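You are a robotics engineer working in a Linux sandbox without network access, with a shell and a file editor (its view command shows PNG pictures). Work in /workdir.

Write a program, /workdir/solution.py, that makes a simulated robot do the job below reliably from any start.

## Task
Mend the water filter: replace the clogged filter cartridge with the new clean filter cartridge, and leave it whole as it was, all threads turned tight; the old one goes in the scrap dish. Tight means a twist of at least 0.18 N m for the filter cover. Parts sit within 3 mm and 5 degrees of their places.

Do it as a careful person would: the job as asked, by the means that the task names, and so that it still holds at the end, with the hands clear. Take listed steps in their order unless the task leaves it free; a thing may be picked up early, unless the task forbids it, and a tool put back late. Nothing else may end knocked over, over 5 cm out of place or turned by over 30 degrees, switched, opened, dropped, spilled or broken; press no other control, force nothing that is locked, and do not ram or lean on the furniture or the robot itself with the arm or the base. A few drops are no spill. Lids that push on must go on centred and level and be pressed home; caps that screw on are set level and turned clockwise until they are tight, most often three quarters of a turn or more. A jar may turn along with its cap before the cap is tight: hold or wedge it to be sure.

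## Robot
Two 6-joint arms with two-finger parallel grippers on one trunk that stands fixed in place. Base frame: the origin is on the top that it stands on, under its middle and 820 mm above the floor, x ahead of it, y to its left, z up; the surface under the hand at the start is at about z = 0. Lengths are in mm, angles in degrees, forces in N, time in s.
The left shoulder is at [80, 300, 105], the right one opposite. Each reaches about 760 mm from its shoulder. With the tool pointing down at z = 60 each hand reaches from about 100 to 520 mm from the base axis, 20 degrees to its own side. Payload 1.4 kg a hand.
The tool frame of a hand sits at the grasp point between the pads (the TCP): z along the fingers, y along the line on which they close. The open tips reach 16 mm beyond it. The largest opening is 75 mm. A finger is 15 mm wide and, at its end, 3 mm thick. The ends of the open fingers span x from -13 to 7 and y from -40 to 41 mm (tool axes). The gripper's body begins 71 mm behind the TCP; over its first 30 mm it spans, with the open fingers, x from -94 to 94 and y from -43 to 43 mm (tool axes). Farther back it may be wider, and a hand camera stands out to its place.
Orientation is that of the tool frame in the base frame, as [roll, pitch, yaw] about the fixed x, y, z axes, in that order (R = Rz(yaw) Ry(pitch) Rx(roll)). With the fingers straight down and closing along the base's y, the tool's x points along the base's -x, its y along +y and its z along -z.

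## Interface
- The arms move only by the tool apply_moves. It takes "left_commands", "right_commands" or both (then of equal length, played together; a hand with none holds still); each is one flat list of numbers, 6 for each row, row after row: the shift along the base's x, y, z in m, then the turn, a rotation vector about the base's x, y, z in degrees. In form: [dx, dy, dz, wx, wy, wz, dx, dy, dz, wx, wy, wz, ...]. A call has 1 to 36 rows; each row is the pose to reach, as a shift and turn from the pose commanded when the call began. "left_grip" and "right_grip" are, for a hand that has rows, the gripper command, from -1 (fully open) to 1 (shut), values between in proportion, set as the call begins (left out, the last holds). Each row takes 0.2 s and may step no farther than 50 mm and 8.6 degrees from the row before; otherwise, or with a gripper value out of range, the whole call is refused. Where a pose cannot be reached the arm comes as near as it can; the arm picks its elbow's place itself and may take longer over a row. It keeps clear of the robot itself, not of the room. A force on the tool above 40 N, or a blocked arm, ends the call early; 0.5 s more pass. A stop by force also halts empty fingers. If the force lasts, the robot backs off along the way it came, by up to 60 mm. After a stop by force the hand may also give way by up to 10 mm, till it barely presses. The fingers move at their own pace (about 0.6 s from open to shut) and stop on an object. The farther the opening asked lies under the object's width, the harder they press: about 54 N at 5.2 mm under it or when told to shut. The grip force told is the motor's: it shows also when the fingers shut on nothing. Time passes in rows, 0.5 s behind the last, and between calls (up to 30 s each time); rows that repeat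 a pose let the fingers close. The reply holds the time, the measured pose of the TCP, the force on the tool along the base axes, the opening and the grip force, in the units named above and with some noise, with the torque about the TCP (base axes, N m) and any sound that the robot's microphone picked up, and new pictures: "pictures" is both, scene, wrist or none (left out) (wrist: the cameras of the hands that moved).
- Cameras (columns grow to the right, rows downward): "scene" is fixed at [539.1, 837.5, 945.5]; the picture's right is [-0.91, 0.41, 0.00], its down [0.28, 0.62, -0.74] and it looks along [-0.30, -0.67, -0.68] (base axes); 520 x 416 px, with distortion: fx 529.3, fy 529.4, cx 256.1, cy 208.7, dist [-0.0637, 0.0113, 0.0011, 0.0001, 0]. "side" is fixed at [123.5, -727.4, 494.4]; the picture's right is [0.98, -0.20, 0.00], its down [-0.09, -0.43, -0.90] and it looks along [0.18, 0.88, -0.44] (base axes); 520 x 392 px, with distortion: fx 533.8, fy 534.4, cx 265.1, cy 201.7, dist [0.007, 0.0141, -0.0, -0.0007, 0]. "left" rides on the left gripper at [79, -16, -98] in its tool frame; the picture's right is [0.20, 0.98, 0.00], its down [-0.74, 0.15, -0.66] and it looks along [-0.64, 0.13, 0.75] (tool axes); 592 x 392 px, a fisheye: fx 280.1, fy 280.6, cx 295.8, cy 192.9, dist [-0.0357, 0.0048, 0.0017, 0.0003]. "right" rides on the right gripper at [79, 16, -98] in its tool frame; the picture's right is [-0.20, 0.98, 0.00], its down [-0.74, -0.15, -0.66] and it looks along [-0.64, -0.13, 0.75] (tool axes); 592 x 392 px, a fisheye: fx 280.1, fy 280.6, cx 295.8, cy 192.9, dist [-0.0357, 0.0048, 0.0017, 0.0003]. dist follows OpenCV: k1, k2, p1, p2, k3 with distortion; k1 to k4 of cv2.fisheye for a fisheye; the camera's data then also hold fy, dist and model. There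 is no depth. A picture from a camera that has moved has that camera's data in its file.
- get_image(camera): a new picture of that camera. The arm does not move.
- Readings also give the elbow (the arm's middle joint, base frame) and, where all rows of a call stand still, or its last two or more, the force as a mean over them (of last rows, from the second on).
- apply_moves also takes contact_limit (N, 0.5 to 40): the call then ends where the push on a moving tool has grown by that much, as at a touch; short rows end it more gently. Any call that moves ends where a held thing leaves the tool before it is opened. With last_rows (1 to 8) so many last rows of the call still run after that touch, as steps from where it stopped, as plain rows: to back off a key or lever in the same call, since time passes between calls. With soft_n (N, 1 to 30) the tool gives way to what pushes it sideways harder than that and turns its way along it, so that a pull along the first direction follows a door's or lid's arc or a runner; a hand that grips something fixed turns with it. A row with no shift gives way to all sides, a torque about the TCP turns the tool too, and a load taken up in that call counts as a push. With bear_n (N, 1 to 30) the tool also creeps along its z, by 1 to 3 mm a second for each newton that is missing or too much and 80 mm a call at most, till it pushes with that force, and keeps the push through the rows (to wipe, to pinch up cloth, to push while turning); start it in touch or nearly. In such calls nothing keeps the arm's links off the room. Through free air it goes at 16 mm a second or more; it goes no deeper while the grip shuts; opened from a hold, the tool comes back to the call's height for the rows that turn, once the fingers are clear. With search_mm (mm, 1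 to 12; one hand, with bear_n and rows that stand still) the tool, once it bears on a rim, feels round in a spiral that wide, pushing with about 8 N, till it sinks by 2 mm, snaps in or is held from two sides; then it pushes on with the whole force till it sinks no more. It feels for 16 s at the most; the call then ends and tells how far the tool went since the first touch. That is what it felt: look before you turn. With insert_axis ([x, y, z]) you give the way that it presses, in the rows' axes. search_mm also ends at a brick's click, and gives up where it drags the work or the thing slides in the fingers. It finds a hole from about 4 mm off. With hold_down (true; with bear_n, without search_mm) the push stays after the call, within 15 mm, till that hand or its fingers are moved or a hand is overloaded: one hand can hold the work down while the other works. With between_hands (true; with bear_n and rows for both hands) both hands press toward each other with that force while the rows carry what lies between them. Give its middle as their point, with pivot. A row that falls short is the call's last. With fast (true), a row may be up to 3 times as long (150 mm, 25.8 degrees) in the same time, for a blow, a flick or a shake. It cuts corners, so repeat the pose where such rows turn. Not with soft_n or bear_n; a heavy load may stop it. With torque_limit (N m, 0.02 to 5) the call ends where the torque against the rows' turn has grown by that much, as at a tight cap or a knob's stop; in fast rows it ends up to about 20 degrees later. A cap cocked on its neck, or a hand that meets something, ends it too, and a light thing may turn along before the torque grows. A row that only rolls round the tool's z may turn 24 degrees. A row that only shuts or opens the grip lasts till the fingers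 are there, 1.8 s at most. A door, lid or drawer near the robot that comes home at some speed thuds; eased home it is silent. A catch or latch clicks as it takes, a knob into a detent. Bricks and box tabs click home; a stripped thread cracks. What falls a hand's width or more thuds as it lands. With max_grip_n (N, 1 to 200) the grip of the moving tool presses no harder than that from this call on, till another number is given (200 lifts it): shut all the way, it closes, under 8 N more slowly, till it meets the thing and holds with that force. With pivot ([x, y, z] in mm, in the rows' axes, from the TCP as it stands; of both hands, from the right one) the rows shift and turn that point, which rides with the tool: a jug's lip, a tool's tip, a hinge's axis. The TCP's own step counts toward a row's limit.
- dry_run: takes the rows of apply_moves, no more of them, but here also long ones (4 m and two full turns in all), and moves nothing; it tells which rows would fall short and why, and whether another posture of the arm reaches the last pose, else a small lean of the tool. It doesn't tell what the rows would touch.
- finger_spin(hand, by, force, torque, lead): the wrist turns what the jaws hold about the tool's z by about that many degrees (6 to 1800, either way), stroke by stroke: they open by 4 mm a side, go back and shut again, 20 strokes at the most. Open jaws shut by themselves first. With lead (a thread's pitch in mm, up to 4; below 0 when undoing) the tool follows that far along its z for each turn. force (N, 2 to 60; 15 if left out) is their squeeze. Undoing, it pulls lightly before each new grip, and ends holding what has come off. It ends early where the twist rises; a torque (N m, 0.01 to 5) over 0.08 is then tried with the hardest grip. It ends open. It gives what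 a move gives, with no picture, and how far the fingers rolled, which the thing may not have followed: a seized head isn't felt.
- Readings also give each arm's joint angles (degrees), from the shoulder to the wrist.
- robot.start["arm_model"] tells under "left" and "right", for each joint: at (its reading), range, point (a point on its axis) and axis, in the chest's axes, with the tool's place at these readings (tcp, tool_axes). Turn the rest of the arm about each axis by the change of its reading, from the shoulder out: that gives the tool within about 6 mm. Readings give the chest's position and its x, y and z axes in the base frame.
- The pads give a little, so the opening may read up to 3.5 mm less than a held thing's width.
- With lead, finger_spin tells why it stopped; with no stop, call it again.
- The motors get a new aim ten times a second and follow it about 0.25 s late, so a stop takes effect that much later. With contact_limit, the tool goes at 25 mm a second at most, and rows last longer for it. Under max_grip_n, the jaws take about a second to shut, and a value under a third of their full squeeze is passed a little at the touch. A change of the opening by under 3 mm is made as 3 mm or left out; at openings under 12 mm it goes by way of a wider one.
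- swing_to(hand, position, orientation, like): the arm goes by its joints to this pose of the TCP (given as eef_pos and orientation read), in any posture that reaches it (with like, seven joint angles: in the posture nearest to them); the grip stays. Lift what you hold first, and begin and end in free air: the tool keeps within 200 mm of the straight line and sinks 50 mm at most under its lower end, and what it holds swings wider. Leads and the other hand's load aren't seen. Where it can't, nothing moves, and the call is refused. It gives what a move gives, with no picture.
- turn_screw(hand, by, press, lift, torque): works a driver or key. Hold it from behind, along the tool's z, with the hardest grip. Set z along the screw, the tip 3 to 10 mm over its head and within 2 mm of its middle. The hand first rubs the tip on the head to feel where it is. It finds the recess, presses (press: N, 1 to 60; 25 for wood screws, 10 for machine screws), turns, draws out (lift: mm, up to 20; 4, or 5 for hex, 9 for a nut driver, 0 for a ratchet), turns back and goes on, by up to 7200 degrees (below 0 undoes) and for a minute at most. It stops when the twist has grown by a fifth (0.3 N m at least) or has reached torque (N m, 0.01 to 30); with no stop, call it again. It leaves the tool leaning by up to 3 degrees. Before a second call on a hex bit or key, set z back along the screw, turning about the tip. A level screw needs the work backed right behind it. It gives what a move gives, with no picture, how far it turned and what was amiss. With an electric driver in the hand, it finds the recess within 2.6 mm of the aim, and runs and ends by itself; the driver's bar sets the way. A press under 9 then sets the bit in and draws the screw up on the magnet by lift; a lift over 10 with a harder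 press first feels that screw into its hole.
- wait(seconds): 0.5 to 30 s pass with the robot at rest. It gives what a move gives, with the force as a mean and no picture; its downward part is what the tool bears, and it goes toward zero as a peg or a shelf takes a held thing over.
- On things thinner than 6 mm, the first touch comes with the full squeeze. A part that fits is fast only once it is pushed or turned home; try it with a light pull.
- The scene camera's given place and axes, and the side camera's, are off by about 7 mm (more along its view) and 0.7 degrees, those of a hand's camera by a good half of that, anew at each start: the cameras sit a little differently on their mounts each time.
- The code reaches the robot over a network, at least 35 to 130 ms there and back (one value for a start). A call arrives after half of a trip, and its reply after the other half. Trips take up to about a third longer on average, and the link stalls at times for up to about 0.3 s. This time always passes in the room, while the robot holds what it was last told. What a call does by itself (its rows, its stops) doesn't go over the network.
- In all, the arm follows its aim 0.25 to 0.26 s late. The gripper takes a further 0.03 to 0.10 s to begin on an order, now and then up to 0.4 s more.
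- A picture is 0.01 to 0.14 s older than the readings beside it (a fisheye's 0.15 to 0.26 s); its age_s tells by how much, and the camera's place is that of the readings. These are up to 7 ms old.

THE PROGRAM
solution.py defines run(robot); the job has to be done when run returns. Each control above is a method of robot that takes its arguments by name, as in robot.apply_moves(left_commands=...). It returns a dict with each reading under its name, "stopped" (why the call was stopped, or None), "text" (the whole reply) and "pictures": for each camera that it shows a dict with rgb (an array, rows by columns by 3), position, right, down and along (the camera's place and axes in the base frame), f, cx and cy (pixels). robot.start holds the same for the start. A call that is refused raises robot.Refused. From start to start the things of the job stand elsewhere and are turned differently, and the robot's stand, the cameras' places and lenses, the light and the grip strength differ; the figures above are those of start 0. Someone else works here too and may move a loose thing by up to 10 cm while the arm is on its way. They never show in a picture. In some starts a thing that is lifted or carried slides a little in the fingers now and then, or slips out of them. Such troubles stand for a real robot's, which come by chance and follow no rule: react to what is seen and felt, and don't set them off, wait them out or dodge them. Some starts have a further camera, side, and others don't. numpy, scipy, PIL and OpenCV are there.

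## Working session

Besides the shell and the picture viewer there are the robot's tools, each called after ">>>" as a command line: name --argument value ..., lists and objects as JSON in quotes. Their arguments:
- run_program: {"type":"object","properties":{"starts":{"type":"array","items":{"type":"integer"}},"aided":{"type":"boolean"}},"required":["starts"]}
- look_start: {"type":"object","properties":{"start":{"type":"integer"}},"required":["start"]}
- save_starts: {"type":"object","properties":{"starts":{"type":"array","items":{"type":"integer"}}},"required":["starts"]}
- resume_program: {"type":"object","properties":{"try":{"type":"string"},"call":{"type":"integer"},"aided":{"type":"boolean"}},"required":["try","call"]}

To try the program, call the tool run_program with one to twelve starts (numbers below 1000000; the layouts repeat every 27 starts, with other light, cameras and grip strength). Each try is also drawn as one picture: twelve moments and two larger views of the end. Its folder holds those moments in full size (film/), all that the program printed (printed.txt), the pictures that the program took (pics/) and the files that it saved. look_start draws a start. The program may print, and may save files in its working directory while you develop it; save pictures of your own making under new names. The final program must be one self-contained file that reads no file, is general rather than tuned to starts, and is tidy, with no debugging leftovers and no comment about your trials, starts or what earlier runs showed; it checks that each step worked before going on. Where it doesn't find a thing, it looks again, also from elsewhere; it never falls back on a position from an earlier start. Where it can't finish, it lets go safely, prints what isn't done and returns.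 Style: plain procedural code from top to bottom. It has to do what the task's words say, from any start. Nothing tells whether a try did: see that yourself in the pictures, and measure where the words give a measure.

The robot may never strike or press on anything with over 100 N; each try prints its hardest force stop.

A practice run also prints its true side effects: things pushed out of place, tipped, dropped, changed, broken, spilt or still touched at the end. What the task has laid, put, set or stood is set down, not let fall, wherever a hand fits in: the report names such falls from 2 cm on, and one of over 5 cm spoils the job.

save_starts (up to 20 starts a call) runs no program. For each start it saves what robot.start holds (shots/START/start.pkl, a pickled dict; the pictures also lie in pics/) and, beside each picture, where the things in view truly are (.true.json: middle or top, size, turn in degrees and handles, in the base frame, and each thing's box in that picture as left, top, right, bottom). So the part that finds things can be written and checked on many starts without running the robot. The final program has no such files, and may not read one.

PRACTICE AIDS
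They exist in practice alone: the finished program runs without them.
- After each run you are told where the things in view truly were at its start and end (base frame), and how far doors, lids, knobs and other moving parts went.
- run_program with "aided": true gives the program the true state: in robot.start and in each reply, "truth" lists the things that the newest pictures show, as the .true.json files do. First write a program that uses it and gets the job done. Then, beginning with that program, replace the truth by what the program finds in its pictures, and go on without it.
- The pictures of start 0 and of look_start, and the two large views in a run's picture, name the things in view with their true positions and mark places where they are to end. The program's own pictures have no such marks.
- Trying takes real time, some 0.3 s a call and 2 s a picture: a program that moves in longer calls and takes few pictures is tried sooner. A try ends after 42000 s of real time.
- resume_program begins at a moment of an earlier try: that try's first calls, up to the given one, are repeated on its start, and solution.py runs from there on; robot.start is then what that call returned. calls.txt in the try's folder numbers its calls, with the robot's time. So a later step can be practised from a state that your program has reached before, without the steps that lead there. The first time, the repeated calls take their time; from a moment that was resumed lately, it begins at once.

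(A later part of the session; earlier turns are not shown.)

```bash
cd /workdir && ls && wc -l src/*.py && cat src/1_head.py
```

```text
__pycache__
an1.py
an2.py
an3.py
an4.py
an5.py
an6.py
build.sh
cal.py
chaos.py
dev.py
drill.py
ds.sh
e1.py
e2.py
e3.py
e4.py
e5.py
e6.py
e7.py
e8.py
ed.py
final.py
kin.py
lg.sh
lib0.py
mont.py
off.py
pics
plot.py
rg.sh
runs
shots
sm.sh
solution.py
src
start0
t1.py
t10.py
t11.py
t12.py
t13.py
t14.py
t15.py
t16.py
t17.py
t18.py
t19.py
t2.py
t20.py
t21.py
t22.py
t23.py
t24.py
t25.py
t26.py
t27.py
t28.py
t29.py
t3.py
t30.py
t4.py
t5.py
t6.py
t7.py
t8.py
t9.py
tmp
v.py
vis0.py
  138 src/1_head.py
  120 src/2_arm.py
  235 src/3_eye.py
  106 src/4_moves.py
  225 src/5_parts.py
  450 src/6_hands.py
  164 src/7_job.py
 1438 total
"""Replace the cartridge of the water filter with the right hand.

The cover is unscrewed and stood aside, the gasket and the strainer are taken off the old cartridge, the cartridges are
swapped, and everything goes back in the reverse order. All places come from the hand's camera.

Lengths are in mm and angles in degrees. Poses are 4 x 4 matrices. Unless said otherwise they are given in the board's
frame: origin on the table under the filter's axis, z up, y along the board towards the end that carries the dish.
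"""
import cv2
import numpy as np
from numpy.linalg import inv, norm
from scipy.ndimage import gaussian_filter, gaussian_filter1d, map_coordinates
from scipy.spatial.transform import Rotation

# The work board: mat (x from, x to, y from, y to), socket block (half x, half y, top) and pegs (x, y, radius, top).
MAT = (-99.2, 88.8, -197.9, 340.7)
MAT_Z = 12.0
BLOCK = (39.3, 43.3, 22.7)
PEGS = ((-25.1, -163.8, 15.0, 29.0), (-77.3, -93.5, 9.0, 29.0))
DISH_HALF, DISH_FLOOR, DISH_TOP = 55.0, 16.0, 32.0

# The filter: its housing, the top of the stub of a cartridge in it, the shut cover's height, and the thread.
HOUSING_RADIUS, HOUSING_TOP, STUB_TOP = 29.0, 64.0, 106.0
SHUT_Z, THREAD_PITCH = 49.0, 3.0

# One stroke of the wrist on the cover, and the twist in N m that is surely over 0.18 despite the joints' friction.
STROKE, TIGHT_TWIST = 160.0, 0.5

# The parts, each with its origin in the middle of its underside.
#   radius, length: its round body; neck, height: the radius and the top of what stands out above that
#   shape: the corners (radius, height) that it can rest on
#   seat, entry: its height on the filter's axis, and that of what it must slip over or into on its way there
#   play: how far off its seat it may seem when it sits there; aside: where on the mat it is stood by choice
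#   tips, depth, pitch, force: the fingertips' height on it, the length that they grip, their lean and their squeeze
#   slant: the most pitch at which the hand can stand it on the mat; rocks: the most lean from which it rights itself
#   face: the ring by which it is sought (colour, inner radius, outer radius, height)
#   rims: round edges (radius, below 0 for a hole's; height; which half shows); walls: (radius, from, to)
#   marks: circles of a known colour (colour, radius, height, whether on a wall); sure: the share of edges that must show
CARTRIDGE = dict(radius=21.0, length=60.0, neck=4.5, height=76.0, shape=((21.0, 0.0), (21.0, 60.0), (4.5, 76.0)),
                 seat=30.0, entry=HOUSING_TOP, play=3.0, aside=(45, -110),
                 tips=41.0, depth=19.0, force=30, slant=56, rocks=23,
                 rims=((20.7, 59.7, "both"), (20.7, 52.5, "near"), (4.3, 76.0, "far"), (20.8, 0.0, "near")),
                 walls=((4.5, 61.0, 75.0), (20.5, 2.0, 50.0)), sure=0.45)
DISC = dict(neck=0.0, entry=STUB_TOP, play=2.3, pitch=5, slant=32, rocks=60, walls=())
PARTS = {
    "cover": dict(radius=32.0, length=60.0, neck=18.5, height=78.0, shape=((32.0, 0.0), (32.0, 55.0), (17.5, 78.0)),
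                  seat=58.0, entry=HOUSING_TOP, play=3.5, aside=(-35, -105),
                  tips=30.0, depth=20.0, pitch=10, force=200, slant=56, rocks=23,
                  face=("not mat", 0, 32, 56), rims=((-5.0, 78.0, "both"), (32.0, 0.0, "near")),
                  walls=((32.0, 2.0, 50.0),), sure=0.45,
                  marks=(("not white", 2.5, 78, False), ("not mat", 25, 58, False), ("not black", 11, 78, False),
                         ("not brown", 32, 25, True))),
    "gasket": dict(DISC, radius=12.5, length=5.0, height=5.0, shape=((12.5, 0.0), (12.5, 5.0)),
                   seat=99.0, aside=(-58, 78), tips=0.5, depth=4.0, force=6, face=("red", 6.5, 12.5, 5),
                   rims=((12.5, 5.0, "far"), (12.5, 0.0, "near"), (-5.5, 5.0, "near")),
                   sure=0.55, marks=(("red", 9, 5, False),)),
    "strainer": dict(DISC, radius=21.0, length=9.0, height=9.0, shape=((21.0, 0.0), (21.0, 9.0)),
                     seat=90.0, aside=(-50, 135), tips=2.5, depth=6.0, force=15, face=("white", 17, 21, 7),
                     rims=((21.2, 9.0, "far"), (21.2, 0.0, "near"), (-19.0, 9.0, "near"), (-5.3, 9.0, "near")),
                     sure=0.67, marks=(("white", 20, 9, False), ("not red", 10, 12, False))),
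    "old cartridge": dict(CARTRIDGE, pitch=35, face=("brown", 0, 17, 25),
                          marks=(("tan", 13, 60, False), ("tan", 21, 56, True), ("tan", 2, 69, True),
                                 ("brown", 21, 44, True))),
    "new cartridge": dict(CARTRIDGE, pitch=5, face=("blue", 0, 21, 60),
                          marks=(("blue", 13, 60, False), ("blue", 21, 56, True), ("blue", 2, 69, True),
                                 ("not blue", 21, 44, True))),
}

# The gripper: how far the fingertips lie beyond the TCP, the widest opening, the room it should have, and its fingers.
TIP, FULL_GAP, ROOM = 16.0, 75.0, 10.0
JOINTS = [0, 1, 3, 4, 5, 6]
FINGERS = (((7, -20, -43), (7, -14.7, -31), (7, -6, -2), (7, -2.7, 14.5), (7, 0, 15), (-4.5, 0, 15), (-20, 0, -3),
            (-34.7, 0, -22), (-44, 0, -37), (-55, -10, -71), (7, -30, -71)),
           ((7, 30, -71), (-50, 10, -71), (-37, 0, -40), (-26.4, 0, -25.3), (-16.3, 0, -3.4), (-3.2, 0, 13.7),
            (7, 0, 14.5), (7, 2.5, 14.7), (7, 5.8, -2.9), (7, 11, -20), (7, 20, -43)))

# Turns of the hand away from its easiest direction, in the order of choice, and the most that it leans on a part.
YAW_CHOICES = np.array(sorted(range(96, -97, -12), key=abs))
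MOST_PITCH = 55

# The span in x and in y over which things are sought, and places to look over it from (x, y, turn of the hand).
SURROUNDINGS = ((-260, 160), (-280, 400))
STATIONS = ((-40, -30, 0), (-20, 120, 0), (-30, -160, -30), (70, -20, 30), (-130, -10, 10), (-130, -100, -20))

ARM = {}
EYE = {}
WORK = {}


class Trouble(Exception):
    """A step did not work and could not be put right."""


class Slipped(Exception):
    """The held part has left the fingers."""


# ---------------------------------------------------------------- poses

def shift(x=0.0, y=0.0, z=0.0):
    pose = np.eye(4)
    pose[:3, 3] = x, y, z
    return pose


def turn(x=0.0, y=0.0, z=0.0):
    pose = np.eye(4)
    pose[:3, :3] = cv2.Rodrigues(np.radians(np.array([x, y, z], float)))[0]
    return pose


def twist(six):
    return shift(*six[:3]) @ turn(*six[3:6])


def rotation_vector(matrix):
    return Rotation.from_matrix(matrix[:3, :3]).as_rotvec(degrees=True)


def carry_points(pose, points):
    return np.asarray(points, float) @ pose[:3, :3].T + pose[:3, 3]


def blend(first, last, share):
    """The pose that lies this share of the way from first to last."""
    pose = turn(*share * rotation_vector(last[:3, :3] @ first[:3, :3].T)) @ first
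    pose[:3, 3] = first[:3, 3] + share * (last[:3, 3] - first[:3, 3])
    return pose


def lean_of(pose):
    return np.degrees(np.arccos(np.clip(pose[2, 2], -1, 1)))


def wrap(angle, period=360.0):
    return (angle + period / 2) % period - period / 2
```

```bash
cd /workdir && ls src && cat src/2_*.py src/3_*.py
```

```text
1_head.py
2_arm.py
3_eye.py
4_moves.py
5_parts.py
6_hands.py
7_job.py
# ---------------------------------------------------------------- the arm, in its own readings

def set_up_arm(robot):
    model = robot.start["arm_model"]["right"]
    chest = np.array(robot.start["chest position"])
    axes = np.array(model["axis"])[JOINTS]
    left, _, right = np.linalg.svd(np.array(model["tool_axes"]).T)
    tool = shift(*(np.array(model["tcp"]) + chest))
    tool[:3, :3] = left @ right
    ARM.clear()
    ARM.update(at=np.array(model["at"])[JOINTS], range=np.array(model["range"])[JOINTS], tool=tool,
               axes=axes / norm(axes, axis=1)[:, None], points=np.array(model["point"])[JOINTS] + chest,
               lag=np.array([0.4, 1.2, 0.95, 0.8, 0.8, 0.65]), lead=np.zeros(3))
    ARM["range"][2, 0] = max(ARM["range"][2, 0], 35.0)
    take_readings(robot.start)
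    ARM["command"] = ARM["joints"].copy()


def forward(joints, slopes=False):
    """The tool's pose in the base frame, and if asked its change for each degree of each joint."""
    pose, axes, points = np.eye(4), [], []
    for axis, point, angle in zip(ARM["axes"], ARM["points"], joints - ARM["at"]):
        axes.append(pose[:3, :3] @ axis)
        points.append(pose[:3, :3] @ point + pose[:3, 3])
        link = turn(*axis * angle)
        link[:3, 3] = point - link[:3, :3] @ point
        pose = pose @ link
    pose = pose @ ARM["tool"]
    if not slopes:
        return pose
    return pose, np.vstack([np.radians(np.cross(axes, pose[:3, 3] - np.array(points))).T, np.array(axes).T])


def inverse(pose, joints):
    """The joint angles near the given ones that bring the tool to a pose of the base frame, or None."""
    joints = np.array(joints, float)
    for _ in range(40):
        now, slopes = forward(joints, True)
        error = np.r_[pose[:3, 3] - now[:3, 3], rotation_vector(pose[:3, :3] @ now[:3, :3].T)]
        if norm(error) < 0.005:
            return joints
        step = np.linalg.solve(slopes.T @ slopes + 1e-4 * np.eye(6), slopes.T @ error)
        joints += step * min(1.0, 20.0 / np.abs(step).max())
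    return None


def take_readings(reply):
    pose = shift(*reply["right_eef_pos"])
    pose[:3, :3] = Rotation.from_euler("xyz", reply["right_orientation"], degrees=True).as_matrix()
    read = np.array(reply["right_joint angles"])[JOINTS]
    solved = inverse(pose, read)
    ARM.update(reply=reply, pose=pose, joints=read if solved is None else solved, gap=reply["right_finger_gap"])


def send(robot, commands, **options):
    """Play joint commands as rows. Tells whether all of them ran."""
    steps = [ARM["command"]]
    for command in commands:
        last = steps[-1]
        first, second = forward(last), forward(command)
        spin = rotation_vector(inv(first) @ second)
        count = int(max(norm(second[:3, 3] - first[:3, 3]) / 45, norm(spin) / 8)) + 1
        steps += [last + (command - last) * (k + 1) / count for k in range(count)]
    steps = steps[1:]
    while steps:
        origin, rows = forward(ARM["command"]), []
        for command in steps[:36]:
            pose = forward(command)
            spin = rotation_vector(pose[:3, :3] @ origin[:3, :3].T)
            if norm(spin) > 170:
                break
            rows.append(np.r_[(pose[:3, 3] - origin[:3, 3]) / 1000, spin])
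        reply = robot.apply_moves(right_commands=np.ravel(rows).tolist(), **options)
        take_readings(reply)
        ARM["command"], steps = np.array(steps[len(rows) - 1]), steps[len(rows):]
        if reply["stopped"] or "out of reach" in reply["text"]:
            ARM["command"] = ARM["joints"].copy()
            return False
    return True


def pause(robot):
    take_readings(robot.wait(seconds=0.5))


def follow(robot, path, free=True, **options):
    """Run the joints through a path, each led by as much as its friction holds it back. In free air, learn that lag."""
    track = np.vstack([ARM["joints"], path])
    travel = np.diff(track, axis=0)
    side = np.clip((travel + np.vstack([travel[1:], travel[-1:]])) / 0.1, -1, 1)
    last_way = track[-1] - track[-4]
    side[-2:] = np.clip(last_way / 0.1, -1, 1)
    shoulder_load = [min(-forward(joints, True)[1][2, 1], 7.7) / 6 for joints in path]
    side[:, 1] *= shoulder_load
    done = send(robot, path + side * ARM["lag"], **options)
    lost = "left the tool" in ARM["reply"]["text"]
    pause(robot)
    if WORK["held"] and (lost or ARM["gap"] < 2 * PARTS[WORK["held"]]["radius"] - 8):
        raise Slipped
    if done and free:
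        ARM["lag"] += 0.12 * (np.abs(last_way) > 0.3) * side[-1] * np.clip(track[-1] - ARM["joints"], -0.6, 0.6)
    return done


def eased(count):
    """Shares of a way for so many rows, with a gentle beginning and end."""
    share = np.arange(1, count + 1) / count
    return share - 0.6 * np.sin(2 * np.pi * share) / (2 * np.pi)


def set_gap(robot, gap, force=200):
    """Move the fingers, with the joints slack in the middle of their friction, and wait till they stand."""
    send(robot, [ARM["joints"]] * 3, right_grip=float(np.clip(1 - 2 * gap / FULL_GAP, -1, 1)), max_grip_n=force)
    for _ in range(8):
        before = ARM["gap"]
        pause(robot)
        if abs(ARM["gap"] - before) < 0.3:
            break


# ---------------------------------------------------------------- the hand's camera

def set_up_eye(robot):
    """Begin the estimate of 24 errors: the board's pose, the joints' zeros, the camera's mount and the joints' play."""
    picture = robot.start["pictures"]["right"]
    left, _, right = np.linalg.svd(np.array([picture["right"], picture["down"], picture["along"]]).T)
    camera = shift(*picture["position"])
    camera[:3, :3] = left @ right
    spread = [15, 15, 1, 0.2, 0.2, 3] + [1.5] * 6 + [3, 3, 3, 0.6, 0.6, 0.6] + [0.2] * 6
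    EYE.clear()
    EYE.update(lens=picture, mount=inv(ARM["pose"]) @ camera, board=np.eye(4), errors=np.zeros(24),
               doubt=np.diag(np.square(spread, dtype=float)), mat=np.array([115.0, 138.0, 138.0]))


def tool_pose(joints, errors=None):
    errors = EYE["errors"] if errors is None else errors
    return inv(EYE["board"] @ twist(errors[:6])) @ forward(joints + errors[6:12] + errors[18:])


def camera_mount(errors=None):
    return EYE["mount"] @ twist((EYE["errors"] if errors is None else errors)[12:18])


def to_pixels(camera, points):
    lens = EYE["lens"]
    x, y, z = np.moveaxis(carry_points(inv(camera), points), -1, 0)
    radius = np.hypot(x, y) + 1e-9
    angle = np.arctan2(radius, z)
    scale = angle * np.polyval(np.r_[lens["dist"][::-1], 1.0], angle ** 2) / radius
    return np.stack([lens["cx"] + lens["f"] * scale * x, lens["cy"] + lens["fy"] * scale * y], axis=-1)


def sample(image, pixels):
    if image.ndim == 3:
        return np.stack([sample(image[..., k], pixels) for k in range(3)], axis=-1)
    return map_coordinates(image, [pixels[..., 1], pixels[..., 0]], order=1, mode="constant")


def ramp(value, low, high):
    return np.clip((value - low) / (high - low), 0.0, 1.0)


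def strokes(corners, step):
    """Points along a chain of straight lines, each paired with one a little farther on."""
    corners, points = np.array(corners, float), []
    for first, last in zip(corners, corners[1:]):
        count = max(1, int(norm(last - first) / step))
        on = first + ((np.arange(count) + 0.5) / count)[:, None] * (last - first)
        points.append([on, on + 0.1 * (last - first) / norm(last - first)])
    return np.concatenate(points, axis=1)


def circle(radius, z, count=60):
    angles = -np.arange(count) * 2 * np.pi / count - np.array([[0.0], [0.01]])
    return np.stack([radius * np.cos(angles), radius * np.sin(angles), z + 0 * angles], axis=-1)


def finger_outlines(gap):
    """The two fingers' outlines in the tool frame, as the camera sees them."""
    return [np.array(corners) + [0, side * gap / 2, 0] for side, corners in zip((-1, 1), FINGERS)]


def silhouette(camera, name, pose):
    """The corners of a patch of the picture that covers a part."""
    part = PARTS[name]
    rims = ((part["radius"], -2), (part["radius"], part["length"] + 4), (part["neck"], part["height"]))
    points = carry_points(pose, np.vstack([circle(radius + 3, z)[0] for radius, z in rims]))
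    return cv2.convexHull(to_pixels(camera, points).round().astype(np.int32))


def mat_colours(view):
    """The colours that show where the mat is."""
    xs, ys = np.meshgrid(np.linspace(MAT[0] + 8, MAT[1] - 8, 24), np.linspace(MAT[2] + 8, MAT[3] - 8, 70))
    pixels = to_pixels(view["camera"], np.stack([xs, ys, MAT_Z + 0 * xs], axis=-1))
    return sample(view["raw"], pixels)[sample(view["open"], pixels) > 0.99] + 10


def colour_maps(view):
    """How much each pixel looks like each thing, with the mat as the measure of light and colour."""
    seen = mat_colours(view)
    tint = np.log(seen / EYE["mat"])
    seen = seen[(np.ptp(tint, axis=1) < 0.25) & (np.abs(tint[:, 1]) < 0.9)]
    if len(seen) > 40:
        EYE["mat"] = np.median(seen, axis=0)
    view["rgb"] = (view["raw"] + 10) / EYE["mat"]
    red, light, blue = np.moveaxis(np.log(view["rgb"]), -1, 0)
    red, blue = red - light, blue - light
    mat = ramp(np.hypot(red, blue), 0.24, 0.14) * ramp(light, -1.0, -0.7) * ramp(light, 0.45, 0.3)
    maps = dict(mat=mat, dark=ramp(light, -0.3, -0.55), black=ramp(light, -1.2, -1.7),
                brown=ramp(light, -0.55, -0.85) * ramp(red, 0.3, 0.45) * ramp(red, 0.95, 0.8),
                wood=ramp(red - blue, 0.12, 0.28) * ramp(light, -0.6, -0.3),
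                red=ramp(red + blue + 0.15 * light, 0.1, 0.28) * ramp(red, 0.4, 0.55),
                blue=ramp(blue - red, 0.15, 0.4),
                white=ramp(light + blue, -0.4, 0.1) * ramp(red - blue, 0.65, 0.45) * ramp(red + light / 5, 0.04, 0.11),
                tan=ramp(red - blue, 0.3, 0.5) * ramp(red, 1.2, 0.95),
                yellow=ramp(-blue - red, 0.35, 0.55) * ramp(red, -0.15, -0.05))
    maps.update({"not " + colour: 1 - share for colour, share in maps.items()})
    slope = np.hypot(*(norm(cv2.Sobel(view["rgb"], -1, *order), axis=2) for order in ((1, 0), (0, 1))))
    view.update(maps, contrast=cv2.GaussianBlur(np.sqrt(np.minimum(slope, 1.5)), (0, 0), 0.8) * view["clear"])


def take_view(robot):
    raw = robot.get_image(camera="right")["pictures"]["right"]["rgb"].astype(float)
    return make_view(raw)


def make_view(raw):
    rows, columns = np.indices(raw.shape[:2])
    clear = (np.hypot(columns - EYE["lens"]["cx"], rows - EYE["lens"]["cy"]) < 288) & (rows < 305)
    clear = np.pad(clear[3:-3, 3:-3], 3).astype(np.uint8)
    for outline in finger_outlines(ARM["gap"]):
        corners = to_pixels(camera_mount(), strokes(outline, 3)[0]).round().astype(np.int32)
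        cv2.fillPoly(clear, [corners], 0)
        cv2.polylines(clear, [corners], True, 0, 5)
    unhidden = clear.copy()
    if WORK.get("held"):
        cv2.fillConvexPoly(unhidden, silhouette(camera_mount(), WORK["held"], WORK["in hand"]), 0)
    view = dict(raw=raw, clear=clear.astype(float), open=unhidden.astype(float),
                camera=tool_pose(ARM["joints"]) @ camera_mount())
    colour_maps(view)
    return view


def find_edges(view, looks, outline, reach):
    """Seek across an outline for a step between looks, a list of pairs of maps for its inner and its outer side.

    Gives the edges, their normals, and which of them are good."""
    along = outline[1] - outline[0]
    normals = np.c_[along[:, 1], -along[:, 0]] / (norm(along, axis=1)[:, None] + 1e-12)
    steps = np.arange(-reach - 3, reach + 3.1, 0.5)
    line = outline[0][:, None] + steps[None, :, None] * normals[:, None]
    slope = norm(gaussian_filter1d(sample(view["rgb"], line), 1.5, axis=1, order=1), axis=2)
    before, after = np.roll(slope, 1, axis=1), np.roll(slope, -1, axis=1)
    merit = sum(np.roll(sample(inner, line), 3, axis=1) * np.roll(sample(outer, line), -4, axis=1)
                for inner, outer in looks)
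    merit *= (slope >= before) & (slope > after) & (np.abs(steps) <= reach)
    merit *= ramp(slope, 0.01, 0.08) * (1 - 0.4 * np.abs(steps) / reach)
    best = np.arange(len(line)), merit.argmax(axis=1)
    bend = np.minimum(before[best] - 2 * slope[best] + after[best], -1e-9)
    offsets = steps[best[1]] + 0.25 * np.clip((before[best] - after[best]) / bend, -1, 1)
    return outline[0] + offsets[:, None] * normals, normals, merit[best] > 0.12


def fit_outline(view, looks, draw, mean, doubt, reaches, noise=0.6):
    """Bring an outline onto the picture's edges. draw(values) gives its pixels; mean and doubt are the prior.

    Gives the values, their covariance, and which of the outline's points lie on an edge."""
    values, prior = np.array(mean, float), inv(doubt)
    for reach in reaches:
        edges, normals, good = find_edges(view, looks, draw(values), reach)
        for _ in range(3):
            tries = values + np.vstack([np.zeros(len(values)), 0.01 * np.eye(len(values))])
            misses = np.array([((draw(each)[0] - edges) * normals).sum(axis=1) for each in tries])
            slopes = (misses[1:] - misses[0]) / 0.01
            weights = good / (1 + (misses[0] / (0.2 * reach)) ** 2) / max(noise, 0.15 * reach) ** 2
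            information = prior + (slopes * weights) @ slopes.T
            values -= np.linalg.solve(information, slopes @ (weights * misses[0]) + prior @ (values - mean))
    return values, inv(information), good & (np.abs(misses[0]) < 1.0)


def top_view(camera, image, z, xs, ys):
    grid = np.meshgrid(xs, ys, [z], indexing="ij")
    return sample(image, to_pixels(camera, np.stack(grid, axis=-1)[:, :, 0]))


def fit_fingers(view):
    """Correct the camera's mount by where the fingers show. Tells whether both were seen well."""
    outlines = [strokes(outline, 1.0) for outline in finger_outlines(ARM["gap"])]
    outlines = [outline[:, outline[0, :, 2] > -22] for outline in outlines]
    points = np.concatenate(outlines, axis=1)
    errors, doubt, good = fit_outline(view, [(view["dark"], view["not dark"])],
                                      lambda errors: to_pixels(camera_mount(errors), points),
                                      EYE["errors"], EYE["doubt"], (24, 16, 10, 5, 3, 2), noise=1.0)
    seen = min(part.mean() for part in np.split(good, [outlines[0].shape[1]])) > 0.6
    if seen:
        EYE.update(errors=errors, doubt=doubt)
    return seen


def board_outline(camera):
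    """The borders of the mat: the board's rim, and the outline of the block as seen from the camera."""
    (x0, x1, y0, y1), (x, y, top) = MAT, BLOCK
    parts = [strokes([(x0, y0, MAT_Z), (x0, y1, MAT_Z), (x1, y1, MAT_Z), (x1, y0, MAT_Z), (x0, y0, MAT_Z)], 5)]
    corners = [(-x, -y), (x, -y), (x, y), (-x, y), (-x, -y)]
    facing = [camera[1, 3] < -y, camera[0, 3] > x, camera[1, 3] > y, camera[0, 3] < -x]
    for first, last, faces in zip(corners, corners[1:], facing):
        z = MAT_Z if faces else top
        parts.append(strokes([(*first, z), (*last, z)], 4))
    return np.concatenate(parts, axis=1)


def fit_board(view, reaches):
    """Correct the errors by where the mat's borders show. Tells whether enough of them was seen."""
    mean, doubt = EYE["errors"].copy(), EYE["doubt"].copy()
    mean[18:] = doubt[18:] = doubt[:, 18:] = 0
    doubt += np.diag(np.square([0.5, 0.5, 0.1, 0.03, 0.03, 0.1] + [0.02] * 6 + [0.0] * 6 + [0.2] * 6))
    points = board_outline(view["camera"])
    points = points[:, sample(view["open"], to_pixels(view["camera"], points[0])) > 0.5]
    errors, doubt, good = fit_outline(
        view, [(view["mat"] * view["open"], view["wood"] * view["open"])],
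        lambda errors: to_pixels(tool_pose(ARM["joints"], errors) @ camera_mount(errors), points),
        mean, doubt, reaches)
    view["share"] = good.sum(), len(good)
    if good.sum() < max(25, 0.3 * len(good)):
        return False
    EYE.update(errors=errors, doubt=doubt)
    view["camera"] = tool_pose(ARM["joints"]) @ camera_mount()
    return True


def find_board(view):
    """Search the table for the mat with its block. Tells whether it was found."""
    camera, step, best = forward(ARM["joints"]) @ camera_mount(), 4.0, (0.0, None)
    blueness = np.clip(np.log((view["raw"][..., 2] + 10) / (view["raw"][..., 0] + 10)) + 0.25, -0.25, 0.25)
    xs, ys = np.arange(MAT[0] - 20, MAT[1] + 20, step), np.arange(MAT[2] - 20, MAT[3] - 120, step)
    x, y = np.meshgrid(xs, ys, indexing="ij")
    pattern = np.where((x > MAT[0]) & (x < MAT[1]) & (y > MAT[2]), 1.0, -1.0)
    pattern[(np.abs(x) < BLOCK[0]) & (np.abs(y) < BLOCK[1])] = -1.0
    for yaw in range(-30, 31, 2):
        table = top_view(turn(z=-yaw) @ camera, blueness * view["clear"], MAT_Z,
                         np.arange(-100, 700, step), np.arange(-600, 500, step))
        scores = cv2.matchTemplate(table.astype(np.float32), pattern.astype(np.float32), cv2.TM_CCOEFF_NORMED)
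        row, column = np.unravel_index(scores.argmax(), scores.shape)
        if scores.max() > best[0]:
            best = scores.max(), turn(z=yaw) @ shift(row * step - 100 - xs[0], column * step - 600 - ys[0])
    view["score"] = best[0]
    if best[0] < 0.35:
        return False
    EYE["board"] = best[1]
    view["camera"] = tool_pose(ARM["joints"]) @ camera_mount()
    EYE["mat"] = np.median(np.vstack([mat_colours(view), EYE["mat"]]), axis=0)
    colour_maps(view)
    return fit_board(view, (16, 10, 6, 3, 2))
```

```bash
cd /workdir && cat src/4_*.py src/5_*.py
```

```text
# ---------------------------------------------------------------- moves in the board's frame

def hand_pose(point, yaw, pitch):
    """The tool at a point, fingers down and leaning by pitch towards the direction yaw."""
    return shift(*point) @ turn(z=yaw) @ turn(y=180 - pitch)


def tool_now():
    return tool_pose(ARM["joints"])


def outward(point):
    """The direction from the arm's first joint to a point."""
    way = np.array(point[:2]) - carry_points(inv(EYE["board"]), ARM["points"][0])[:2]
    return np.degrees(np.arctan2(way[1], way[0]))


def joints_for(pose, near=None):
    """The readings at which the tool truly has this pose, or None if it is out of reach."""
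    errors = EYE["errors"]
    offsets = errors[6:12] + errors[18:]
    joints = inverse(EYE["board"] @ twist(errors[:6]) @ pose, (ARM["at"] if near is None else near) + offsets)
    if joints is None:
        return None
    joints -= offsets
    return joints if (joints > ARM["range"][:, 0] + 2.5).all() and (joints < ARM["range"][:, 1] - 2.5).all() else None


def within_reach(pose):
    """Whether the arm gets to a pose, with some turn of the wrist to spare and not too near to its own foot."""
    joints = joints_for(pose)
    spare = joints is not None and abs(joints[5]) < ARM["range"][5, 1] - 8
    return spare and norm(carry_points(EYE["board"], pose[:3, 3])[:2] - ARM["points"][0, :2]) > 170


def leaning_reach(pose, near):
    """Like joints_for, but the tool leans outward as far as it must to get there."""
    place, yaw = shift(*pose[:3, 3]), outward(pose[:3, 3])
    for lean in range(60):
        joints = joints_for(place @ turn(z=yaw) @ turn(y=-lean) @ turn(z=-yaw) @ inv(place) @ pose, near)
        if joints is not None:
            return joints
    raise Trouble("a place is out of the arm's reach")


def shares_to(pose, step):
    """The rows' shares of the way to a pose, at about step mm a row."""
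    way = inv(tool_now()) @ pose
    return eased(int(max(4, norm(way[:3, 3]) / step, 3 * norm(rotation_vector(way)) / step)) + 1)


def move(robot, pose, step=14.0, **options):
    """Go straight to a pose. Tells whether the move ran to its end."""
    first, path = tool_now(), [ARM["joints"]]
    for share in shares_to(pose, step):
        path.append(leaning_reach(blend(first, pose, share), path[-1]))
    return follow(robot, path[1:], **options)


def glide(robot, pose):
    """Go straight to a pose through free air. The hand turns the way that its joints allow, however far that is."""
    first, last, path = tool_now(), leaning_reach(pose, None), [ARM["joints"]]
    for share in shares_to(pose, 14.0):
        between = tool_pose(path[0] + share * (last - path[0]))
        between[:3, 3] = blend(first, pose, share)[:3, 3]
        path.append(leaning_reach(between, path[-1]))
    follow(robot, path[1:])


def trim(robot, point, goal, across, up):
    """Bring a point of the tool to a goal, to within across and up, with the shoulder and two joints of the wrist.

    The joints stick and then jump, so one that is off draws back and comes again. The others stay put."""
    used, off = np.eye(6)[[1, 3, 4]], np.zeros(3, bool)
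    for attempt in range(10):
        joints = ARM["joints"]
        now = carry_points(tool_pose(joints), point)
        slopes = np.array([carry_points(tool_pose(joints + each), point) - now for each in used])
        angles = np.linalg.solve(slopes.T, goal - now)
        ARM["lead"] = np.clip(ARM["lead"] + 0.3 * off * angles, -0.5, 0.5)
        off = np.abs(angles) * norm(slopes, axis=1) > np.array([up, across, across]) * (1 + 0.1 * attempt)
        say("   trim", now - goal, off, ARM["lead"])
        if not off.any():
            break
        aim = joints + (off * (angles + ARM["lead"])) @ used
        follow(robot, aim - np.outer([1, 1, 1, 0.6, 0.25, 0], (off * [0.6, 1.0, 0.8]) @ used), free=False)


def shoulder_turn(joints, depth):
    """The change of the joints that lowers the tool by depth with the shoulder alone."""
    return np.eye(6)[1] * depth / -forward(joints, True)[1][2, 1]


def sink(robot, depth, **options):
    """Lower the tool with the shoulder alone, so that the other joints stay put."""
    path = ARM["joints"] + np.outer(eased(int(abs(depth) / 3) + 3), shoulder_turn(ARM["joints"], depth))
    follow(robot, path, free=False, **options)


def look(robot):
    """Take a picture and correct the hand's pose by it."""
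    view = take_view(robot)
    view["placed"] = fit_board(view, (8, 4, 2)) or fit_board(view, (24, 14, 8, 4, 2))
    return view


# ---------------------------------------------------------------- finding the parts

def out_of_housing(points):
    return (norm(points[:, :2], axis=1) > HOUSING_RADIUS - 3) | (points[:, 2] > HOUSING_TOP + 6)


def part_outline(name, pose, camera):
    """The edges of a part that the camera can see, in the part's frame."""
    part, edges = PARTS[name], []
    *eye, eye_height = carry_points(inv(pose), camera[:3, 3])
    for radius, z, half in part["rims"]:
        points = circle(abs(radius), z, int(1.6 * abs(radius)) + 20)[::1 if radius * (eye_height - z) > 0 else -1]
        near = (points[0, :, :2] * (eye - points[0, :, :2])).sum(axis=1) > 0
        if eye_height < z and radius < 0:
            continue
        if eye_height < z:
            half = "near" if z else "both"
        edges.append(points if half == "both" else points[:, near == (half == "near")])
    for radius, low, high in part["walls"]:
        for side in (-1, 1) if norm(eye) > 1.2 * radius else ():
            angle = np.arctan2(eye[1], eye[0]) + side * np.arccos(radius / norm(eye))
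            ends = [(radius * np.cos(angle), radius * np.sin(angle), z) for z in (low, high)]
            edges.append(strokes(ends[::-side], 3.5))
    if name == "cover":
        top = circle(part["neck"], part["height"], 6)[0]
        for first, last in zip(top, np.roll(top, -1, axis=0)):
            middle, down = (first + last)[:2] / 2, [0, 0, part["length"] - part["height"]]
            facing = middle @ (eye - middle) > 0.15 * norm(middle) * norm(eye - middle)
            if facing or eye_height > part["height"]:
                edges.append(strokes([first, last, last + down, first + down, first][:5 if facing else 2], 2.5))
    edges = np.concatenate(edges, axis=1)
    if eye_height < part["length"]:
        above = np.maximum(edges[0, :, 2:] - part["length"], 0)
        passing = edges[0, :, :2] + (eye - edges[0, :, :2]) * above / (above + part["length"] - eye_height)
        edges = edges[:, norm(passing, axis=1) > part["radius"] - 2]
    return edges[:, out_of_housing(carry_points(pose, edges[0]))]


def colour_match(view, name, pose, steps):
    """How well the colours of a part's marks show, by the worst and the mean of them, for each shift of its pose."""
    eye, shares = carry_points(inv(pose), view["camera"][:3, 3]), []
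    for colour, radius, z, on_wall in PARTS[name]["marks"]:
        points = circle(radius, z, 16)[0]
        normals = points * [1, 1, 0] / radius if on_wall else [0, 0, 1]
        points = carry_points(pose, points[(normals * (eye - points)).sum(axis=1) > 0.25 * norm(eye - points, axis=1)])
        if out_of_housing(points).any():
            pixels = to_pixels(view["camera"], points[out_of_housing(points)] + steps[:, None])
            clear = sample(view["clear"], pixels)
            shares.append(((sample(view[colour], pixels) * clear).sum(axis=1) + 0.1) / (clear.sum(axis=1) + 0.25))
    return (np.min(shares, axis=0) + np.mean(shares, axis=0)) / 2 if shares else np.zeros(len(steps))


def merit_of(found):
    return found[1]


def grid(x, y, z, step):
    """Shifts of up to so much either way."""
    return np.mgrid[-x:x + 0.01:step, -y:y + 0.01:step, -z:z + 0.01:step].reshape(3, -1).T


def guesses_for(views, name, poses, steps):
    """These poses, each shifted by the step that best suits a part's edges and colours, the likeliest first."""
    found = []
    for pose in poses:
        scores = np.zeros(len(steps))
        for view in views:
            points = carry_points(pose, part_outline(name, pose, view["camera"])[0])
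            edges = sample(view["contrast"], to_pixels(view["camera"], points + steps[:, None]))
            scores += edges.sum(axis=1) / (len(points) + 1) + 0.25 * colour_match(view, name, pose, steps)
        found.append((shift(*steps[scores.argmax()]) @ pose, scores.max()))
    return [pose for pose, _ in sorted(found, key=merit_of, reverse=True)]


def fit_part(view, name, pose, spread, frame=None):
    """Fit a part that may be off by spread: three shifts and three turns in a frame.

    Gives its pose, and a merit that is above 0 if this is the part."""
    part, frame = PARTS[name], shift(*pose[:3, 3]) if frame is None else frame
    outline = part_outline(name, pose, view["camera"])

    def placed(values):
        return frame @ twist(values) @ inv(frame) @ pose

    def draw(values):
        return to_pixels(view["camera"], carry_points(placed(values), outline))

    colour, clear = view[part["face"][0]], view["clear"]
    looks = [(0.4 * clear, clear), (0.6 * colour * clear, (1 - colour) * clear)]
    values, _, good = fit_outline(view, looks, draw, np.zeros(6), np.diag(np.square(spread) + 1e-6), (4, 3, 2))
    share = good.sum() / max((sample(clear, draw(values)[0]) > 0.5).sum(), 0.6 * len(good), 20)
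    colours = colour_match(view, name, placed(values), np.zeros((1, 3)))[0]
    view["debug"] = share, colours
    return placed(values), min(share - part["sure"], 5 * (colours - 0.5))


def matches(view, colour, z, inside, outside):
    """Places on a level where a colour fills the pattern inside and not the one outside, the likeliest first."""
    half = len(inside) // 2
    xs, ys = (np.arange(low - 2 * half, high + 2 * half, 2.0) for low, high in SURROUNDINGS)
    table = top_view(view["camera"], (2 * view[colour] - 1) * view["open"], z, xs, ys)
    filled, around, shown = (cv2.matchTemplate(np.float32(image), np.float32(pattern / pattern.sum()), cv2.TM_CCORR)
                             for image, pattern in ((table, inside), (table, outside), (table > 0.1, inside)))
    scores, found = (filled - around) / 2 * (shown > 0.15), []
    while len(found) < 5 and scores.max() > 0.3:
        row, column = np.unravel_index(scores.argmax(), scores.shape)
        found.append((xs[row + half], ys[column + half]))
        scores[max(row - 8, 0):row + 9, max(column - 8, 0):column + 9] = -1
    return found


def spot_dish(view):
    """Note the dish's place, if it shows from well above."""
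    half = int(DISH_HALF / 2) + 10
    square = 2 * np.abs(np.mgrid[-half:half + 1, -half:half + 1]).max(axis=0)
    found = matches(view, "yellow", DISH_TOP - 8, square < DISH_HALF, square > DISH_HALF + 4)
    if found and view["camera"][2, 3] > 100:
        WORK["dish"] = np.array(found[0])


def ground(x, y):
    """The height of what a thing would stand on at a place."""
    if np.hypot(x, y) < HOUSING_RADIUS + 8:
        return HOUSING_TOP
    if abs(x) < BLOCK[0] and abs(y) < BLOCK[1]:
        return BLOCK[2]
    if "dish" in WORK and np.abs(WORK["dish"] - (x, y)).max() < DISH_HALF:
        return DISH_FLOOR
    return MAT_Z if MAT[0] - 6 < x < MAT[1] + 6 and MAT[2] - 6 < y < MAT[3] + 6 else 0.0


def spot_at(view, name, pose, rise=0.0):
    """Seek a part within some mm of a pose, and up to about rise off its height. Gives its pose and merit."""
    yaws = range(-30, 30, 6) if name == "cover" else (0,)
    guess = guesses_for([view], name, [pose @ turn(z=yaw) for yaw in yaws], grid(8, 8, 0, 0.8))[0]
    return fit_part(view, name, guess, [2, 2, rise, 0.5, 0.5, 5 * (name == "cover")])


def spot_standing(view, name, levels):
    """Seek a part that stands upright on one of these levels. Gives its pose or None."""
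    colour, inner, outer, height = PARTS[name]["face"]
    half = int(PARTS[name]["radius"] / 2) + 6
    radius = 2 * np.hypot(*np.mgrid[-half:half + 1, -half:half + 1])
    inside, outside = (radius >= inner) & (radius <= outer), np.abs(radius - PARTS[name]["radius"] - 6.5) < 3.5
    best = (None, 0.1)
    for level in levels:
        for x, y in matches(view, colour, level + height, inside, outside):
            if ground(x, y) == level:
                best = max(best, spot_at(view, name, shift(x, y, level)), key=merit_of)
    return best[0]


def middle_of(name, pose):
    return pose @ shift(z=PARTS[name]["length"] / 2)


def lowest(name, pose):
    """The height of a part's lowest point."""
    return pose[2, 3] + min(along * pose[2, 2] - radius * norm(pose[:2, 2]) for radius, along in PARTS[name]["shape"])


def spot_loose(views, name, poses, steps):
    """Seek a part near any of these poses, free to lean. Gives its pose, and its merit in the two best views.

    The last view tells its distance only roughly, so if it is near the ground, it is moved onto it along the line of sight."""
    spread, fits = [4, 4, 4, 8, 8, 8 * (name == "cover")], []
    for pose in guesses_for(views, name, poses, steps)[:8 * len(views)]:
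        merits = []
        for view in views * 2:
            pose, merit = fit_part(view, name, pose, spread, middle_of(name, pose))
            merits.append(merit)
        fits.append((pose, np.mean(sorted(merits[len(views):])[-2:])))
    pose, merit = max(fits, key=merit_of)
    middle = middle_of(name, pose)[:3, 3]
    sight, height = middle - views[-1]["camera"][:3, 3], lowest(name, pose) - min(ground(*middle[:2]), MAT_Z)
    if height < 2.5:
        pose = shift(*-sight * height / sight[2]) @ pose
    return pose, merit - 0.1 if height > -8 else -1.0


def spot_around(view, name, pose):
    """Seek a part that may be some mm and some degrees off a pose in any direction."""
    middle = middle_of(name, pose)
    poses = [middle @ turn(*by) @ inv(middle) @ pose for by in grid(10, 10, 20 * (name == "cover"), 10)]
    return spot_loose([view], name, poses, grid(8, 8, 8, 2))


def spot_fallen(views, name, point):
    """Seek a part whose middle is near a point, however it is turned."""
    part, poses = PARTS[name], []
    for lean in range(0, 181 if part["neck"] else 91, 10):
        for heading in np.linspace(0, 360, int(35 * np.sin(np.radians(lean))) + 1, endpoint=False):
            for spin in (0, 30) if name == "cover" else (0,):
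                poses.append(shift(*point) @ turn(z=heading) @ turn(y=lean) @ turn(z=spin) @ shift(z=-part["length"] / 2))
    guesses = [pose for view in views for pose in guesses_for([view], name, poses, grid(24, 24, 0, 2))[:20]]
    return spot_loose(views, name, guesses, grid(10, 10, 16, 2))


def changes_in(view, before, name):
    """Map where a view differs from an earlier one from that place, but for soft shadows and the other parts."""
    target = carry_points(view["camera"], (0, 0, 250))
    drift = to_pixels(view["camera"], target) - to_pixels(before["camera"], target)
    earlier = cv2.warpAffine(before["rgb"], np.c_[np.eye(2), drift], view["clear"].shape[::-1], borderValue=(1, 1, 1))
    ratio = cv2.GaussianBlur(np.log(view["rgb"] / earlier), (0, 0), 1.0)
    ratio -= np.median(ratio[view["clear"] > 0], axis=0)
    changed = ramp(np.ptp(ratio, axis=2) + 0.3 * np.abs(ratio.mean(axis=2)), 0.12, 0.28)
    changed = cv2.morphologyEx(changed, cv2.MORPH_OPEN, np.ones((4, 4))) - 0.3
    for other, pose in [*before["at"].items(), *(each for each in WORK["at"].items() if each[0] != name)]:
        cv2.fillConvexPoly(changed, silhouette(view["camera"], other, pose), 0)
    return changed * view["clear"]


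def changed_places(views, name):
    """The points where a part would best explain what has changed in the stations' views, the likeliest first."""
    size, step, found = PARTS[name]["radius"], 3.0, []
    xs, ys = (np.arange(low, high, step) for low, high in SURROUNDINGS)
    z = MAT_Z + min(size, PARTS[name]["length"])
    votes = sum(top_view(view["camera"], changes_in(view, before, name), z, xs, ys)
                for view, before in zip(views, WORK["before"]))
    votes = gaussian_filter(votes, 0.6 * size / step)
    while len(found) < 5 and votes.max() > 0:
        row, column = np.unravel_index(votes.argmax(), votes.shape)
        found.append((xs[row], ys[column], z))
        votes[np.hypot(xs[:, None] - xs[row], ys - ys[column]) < size + 20] = 0
    return found
```

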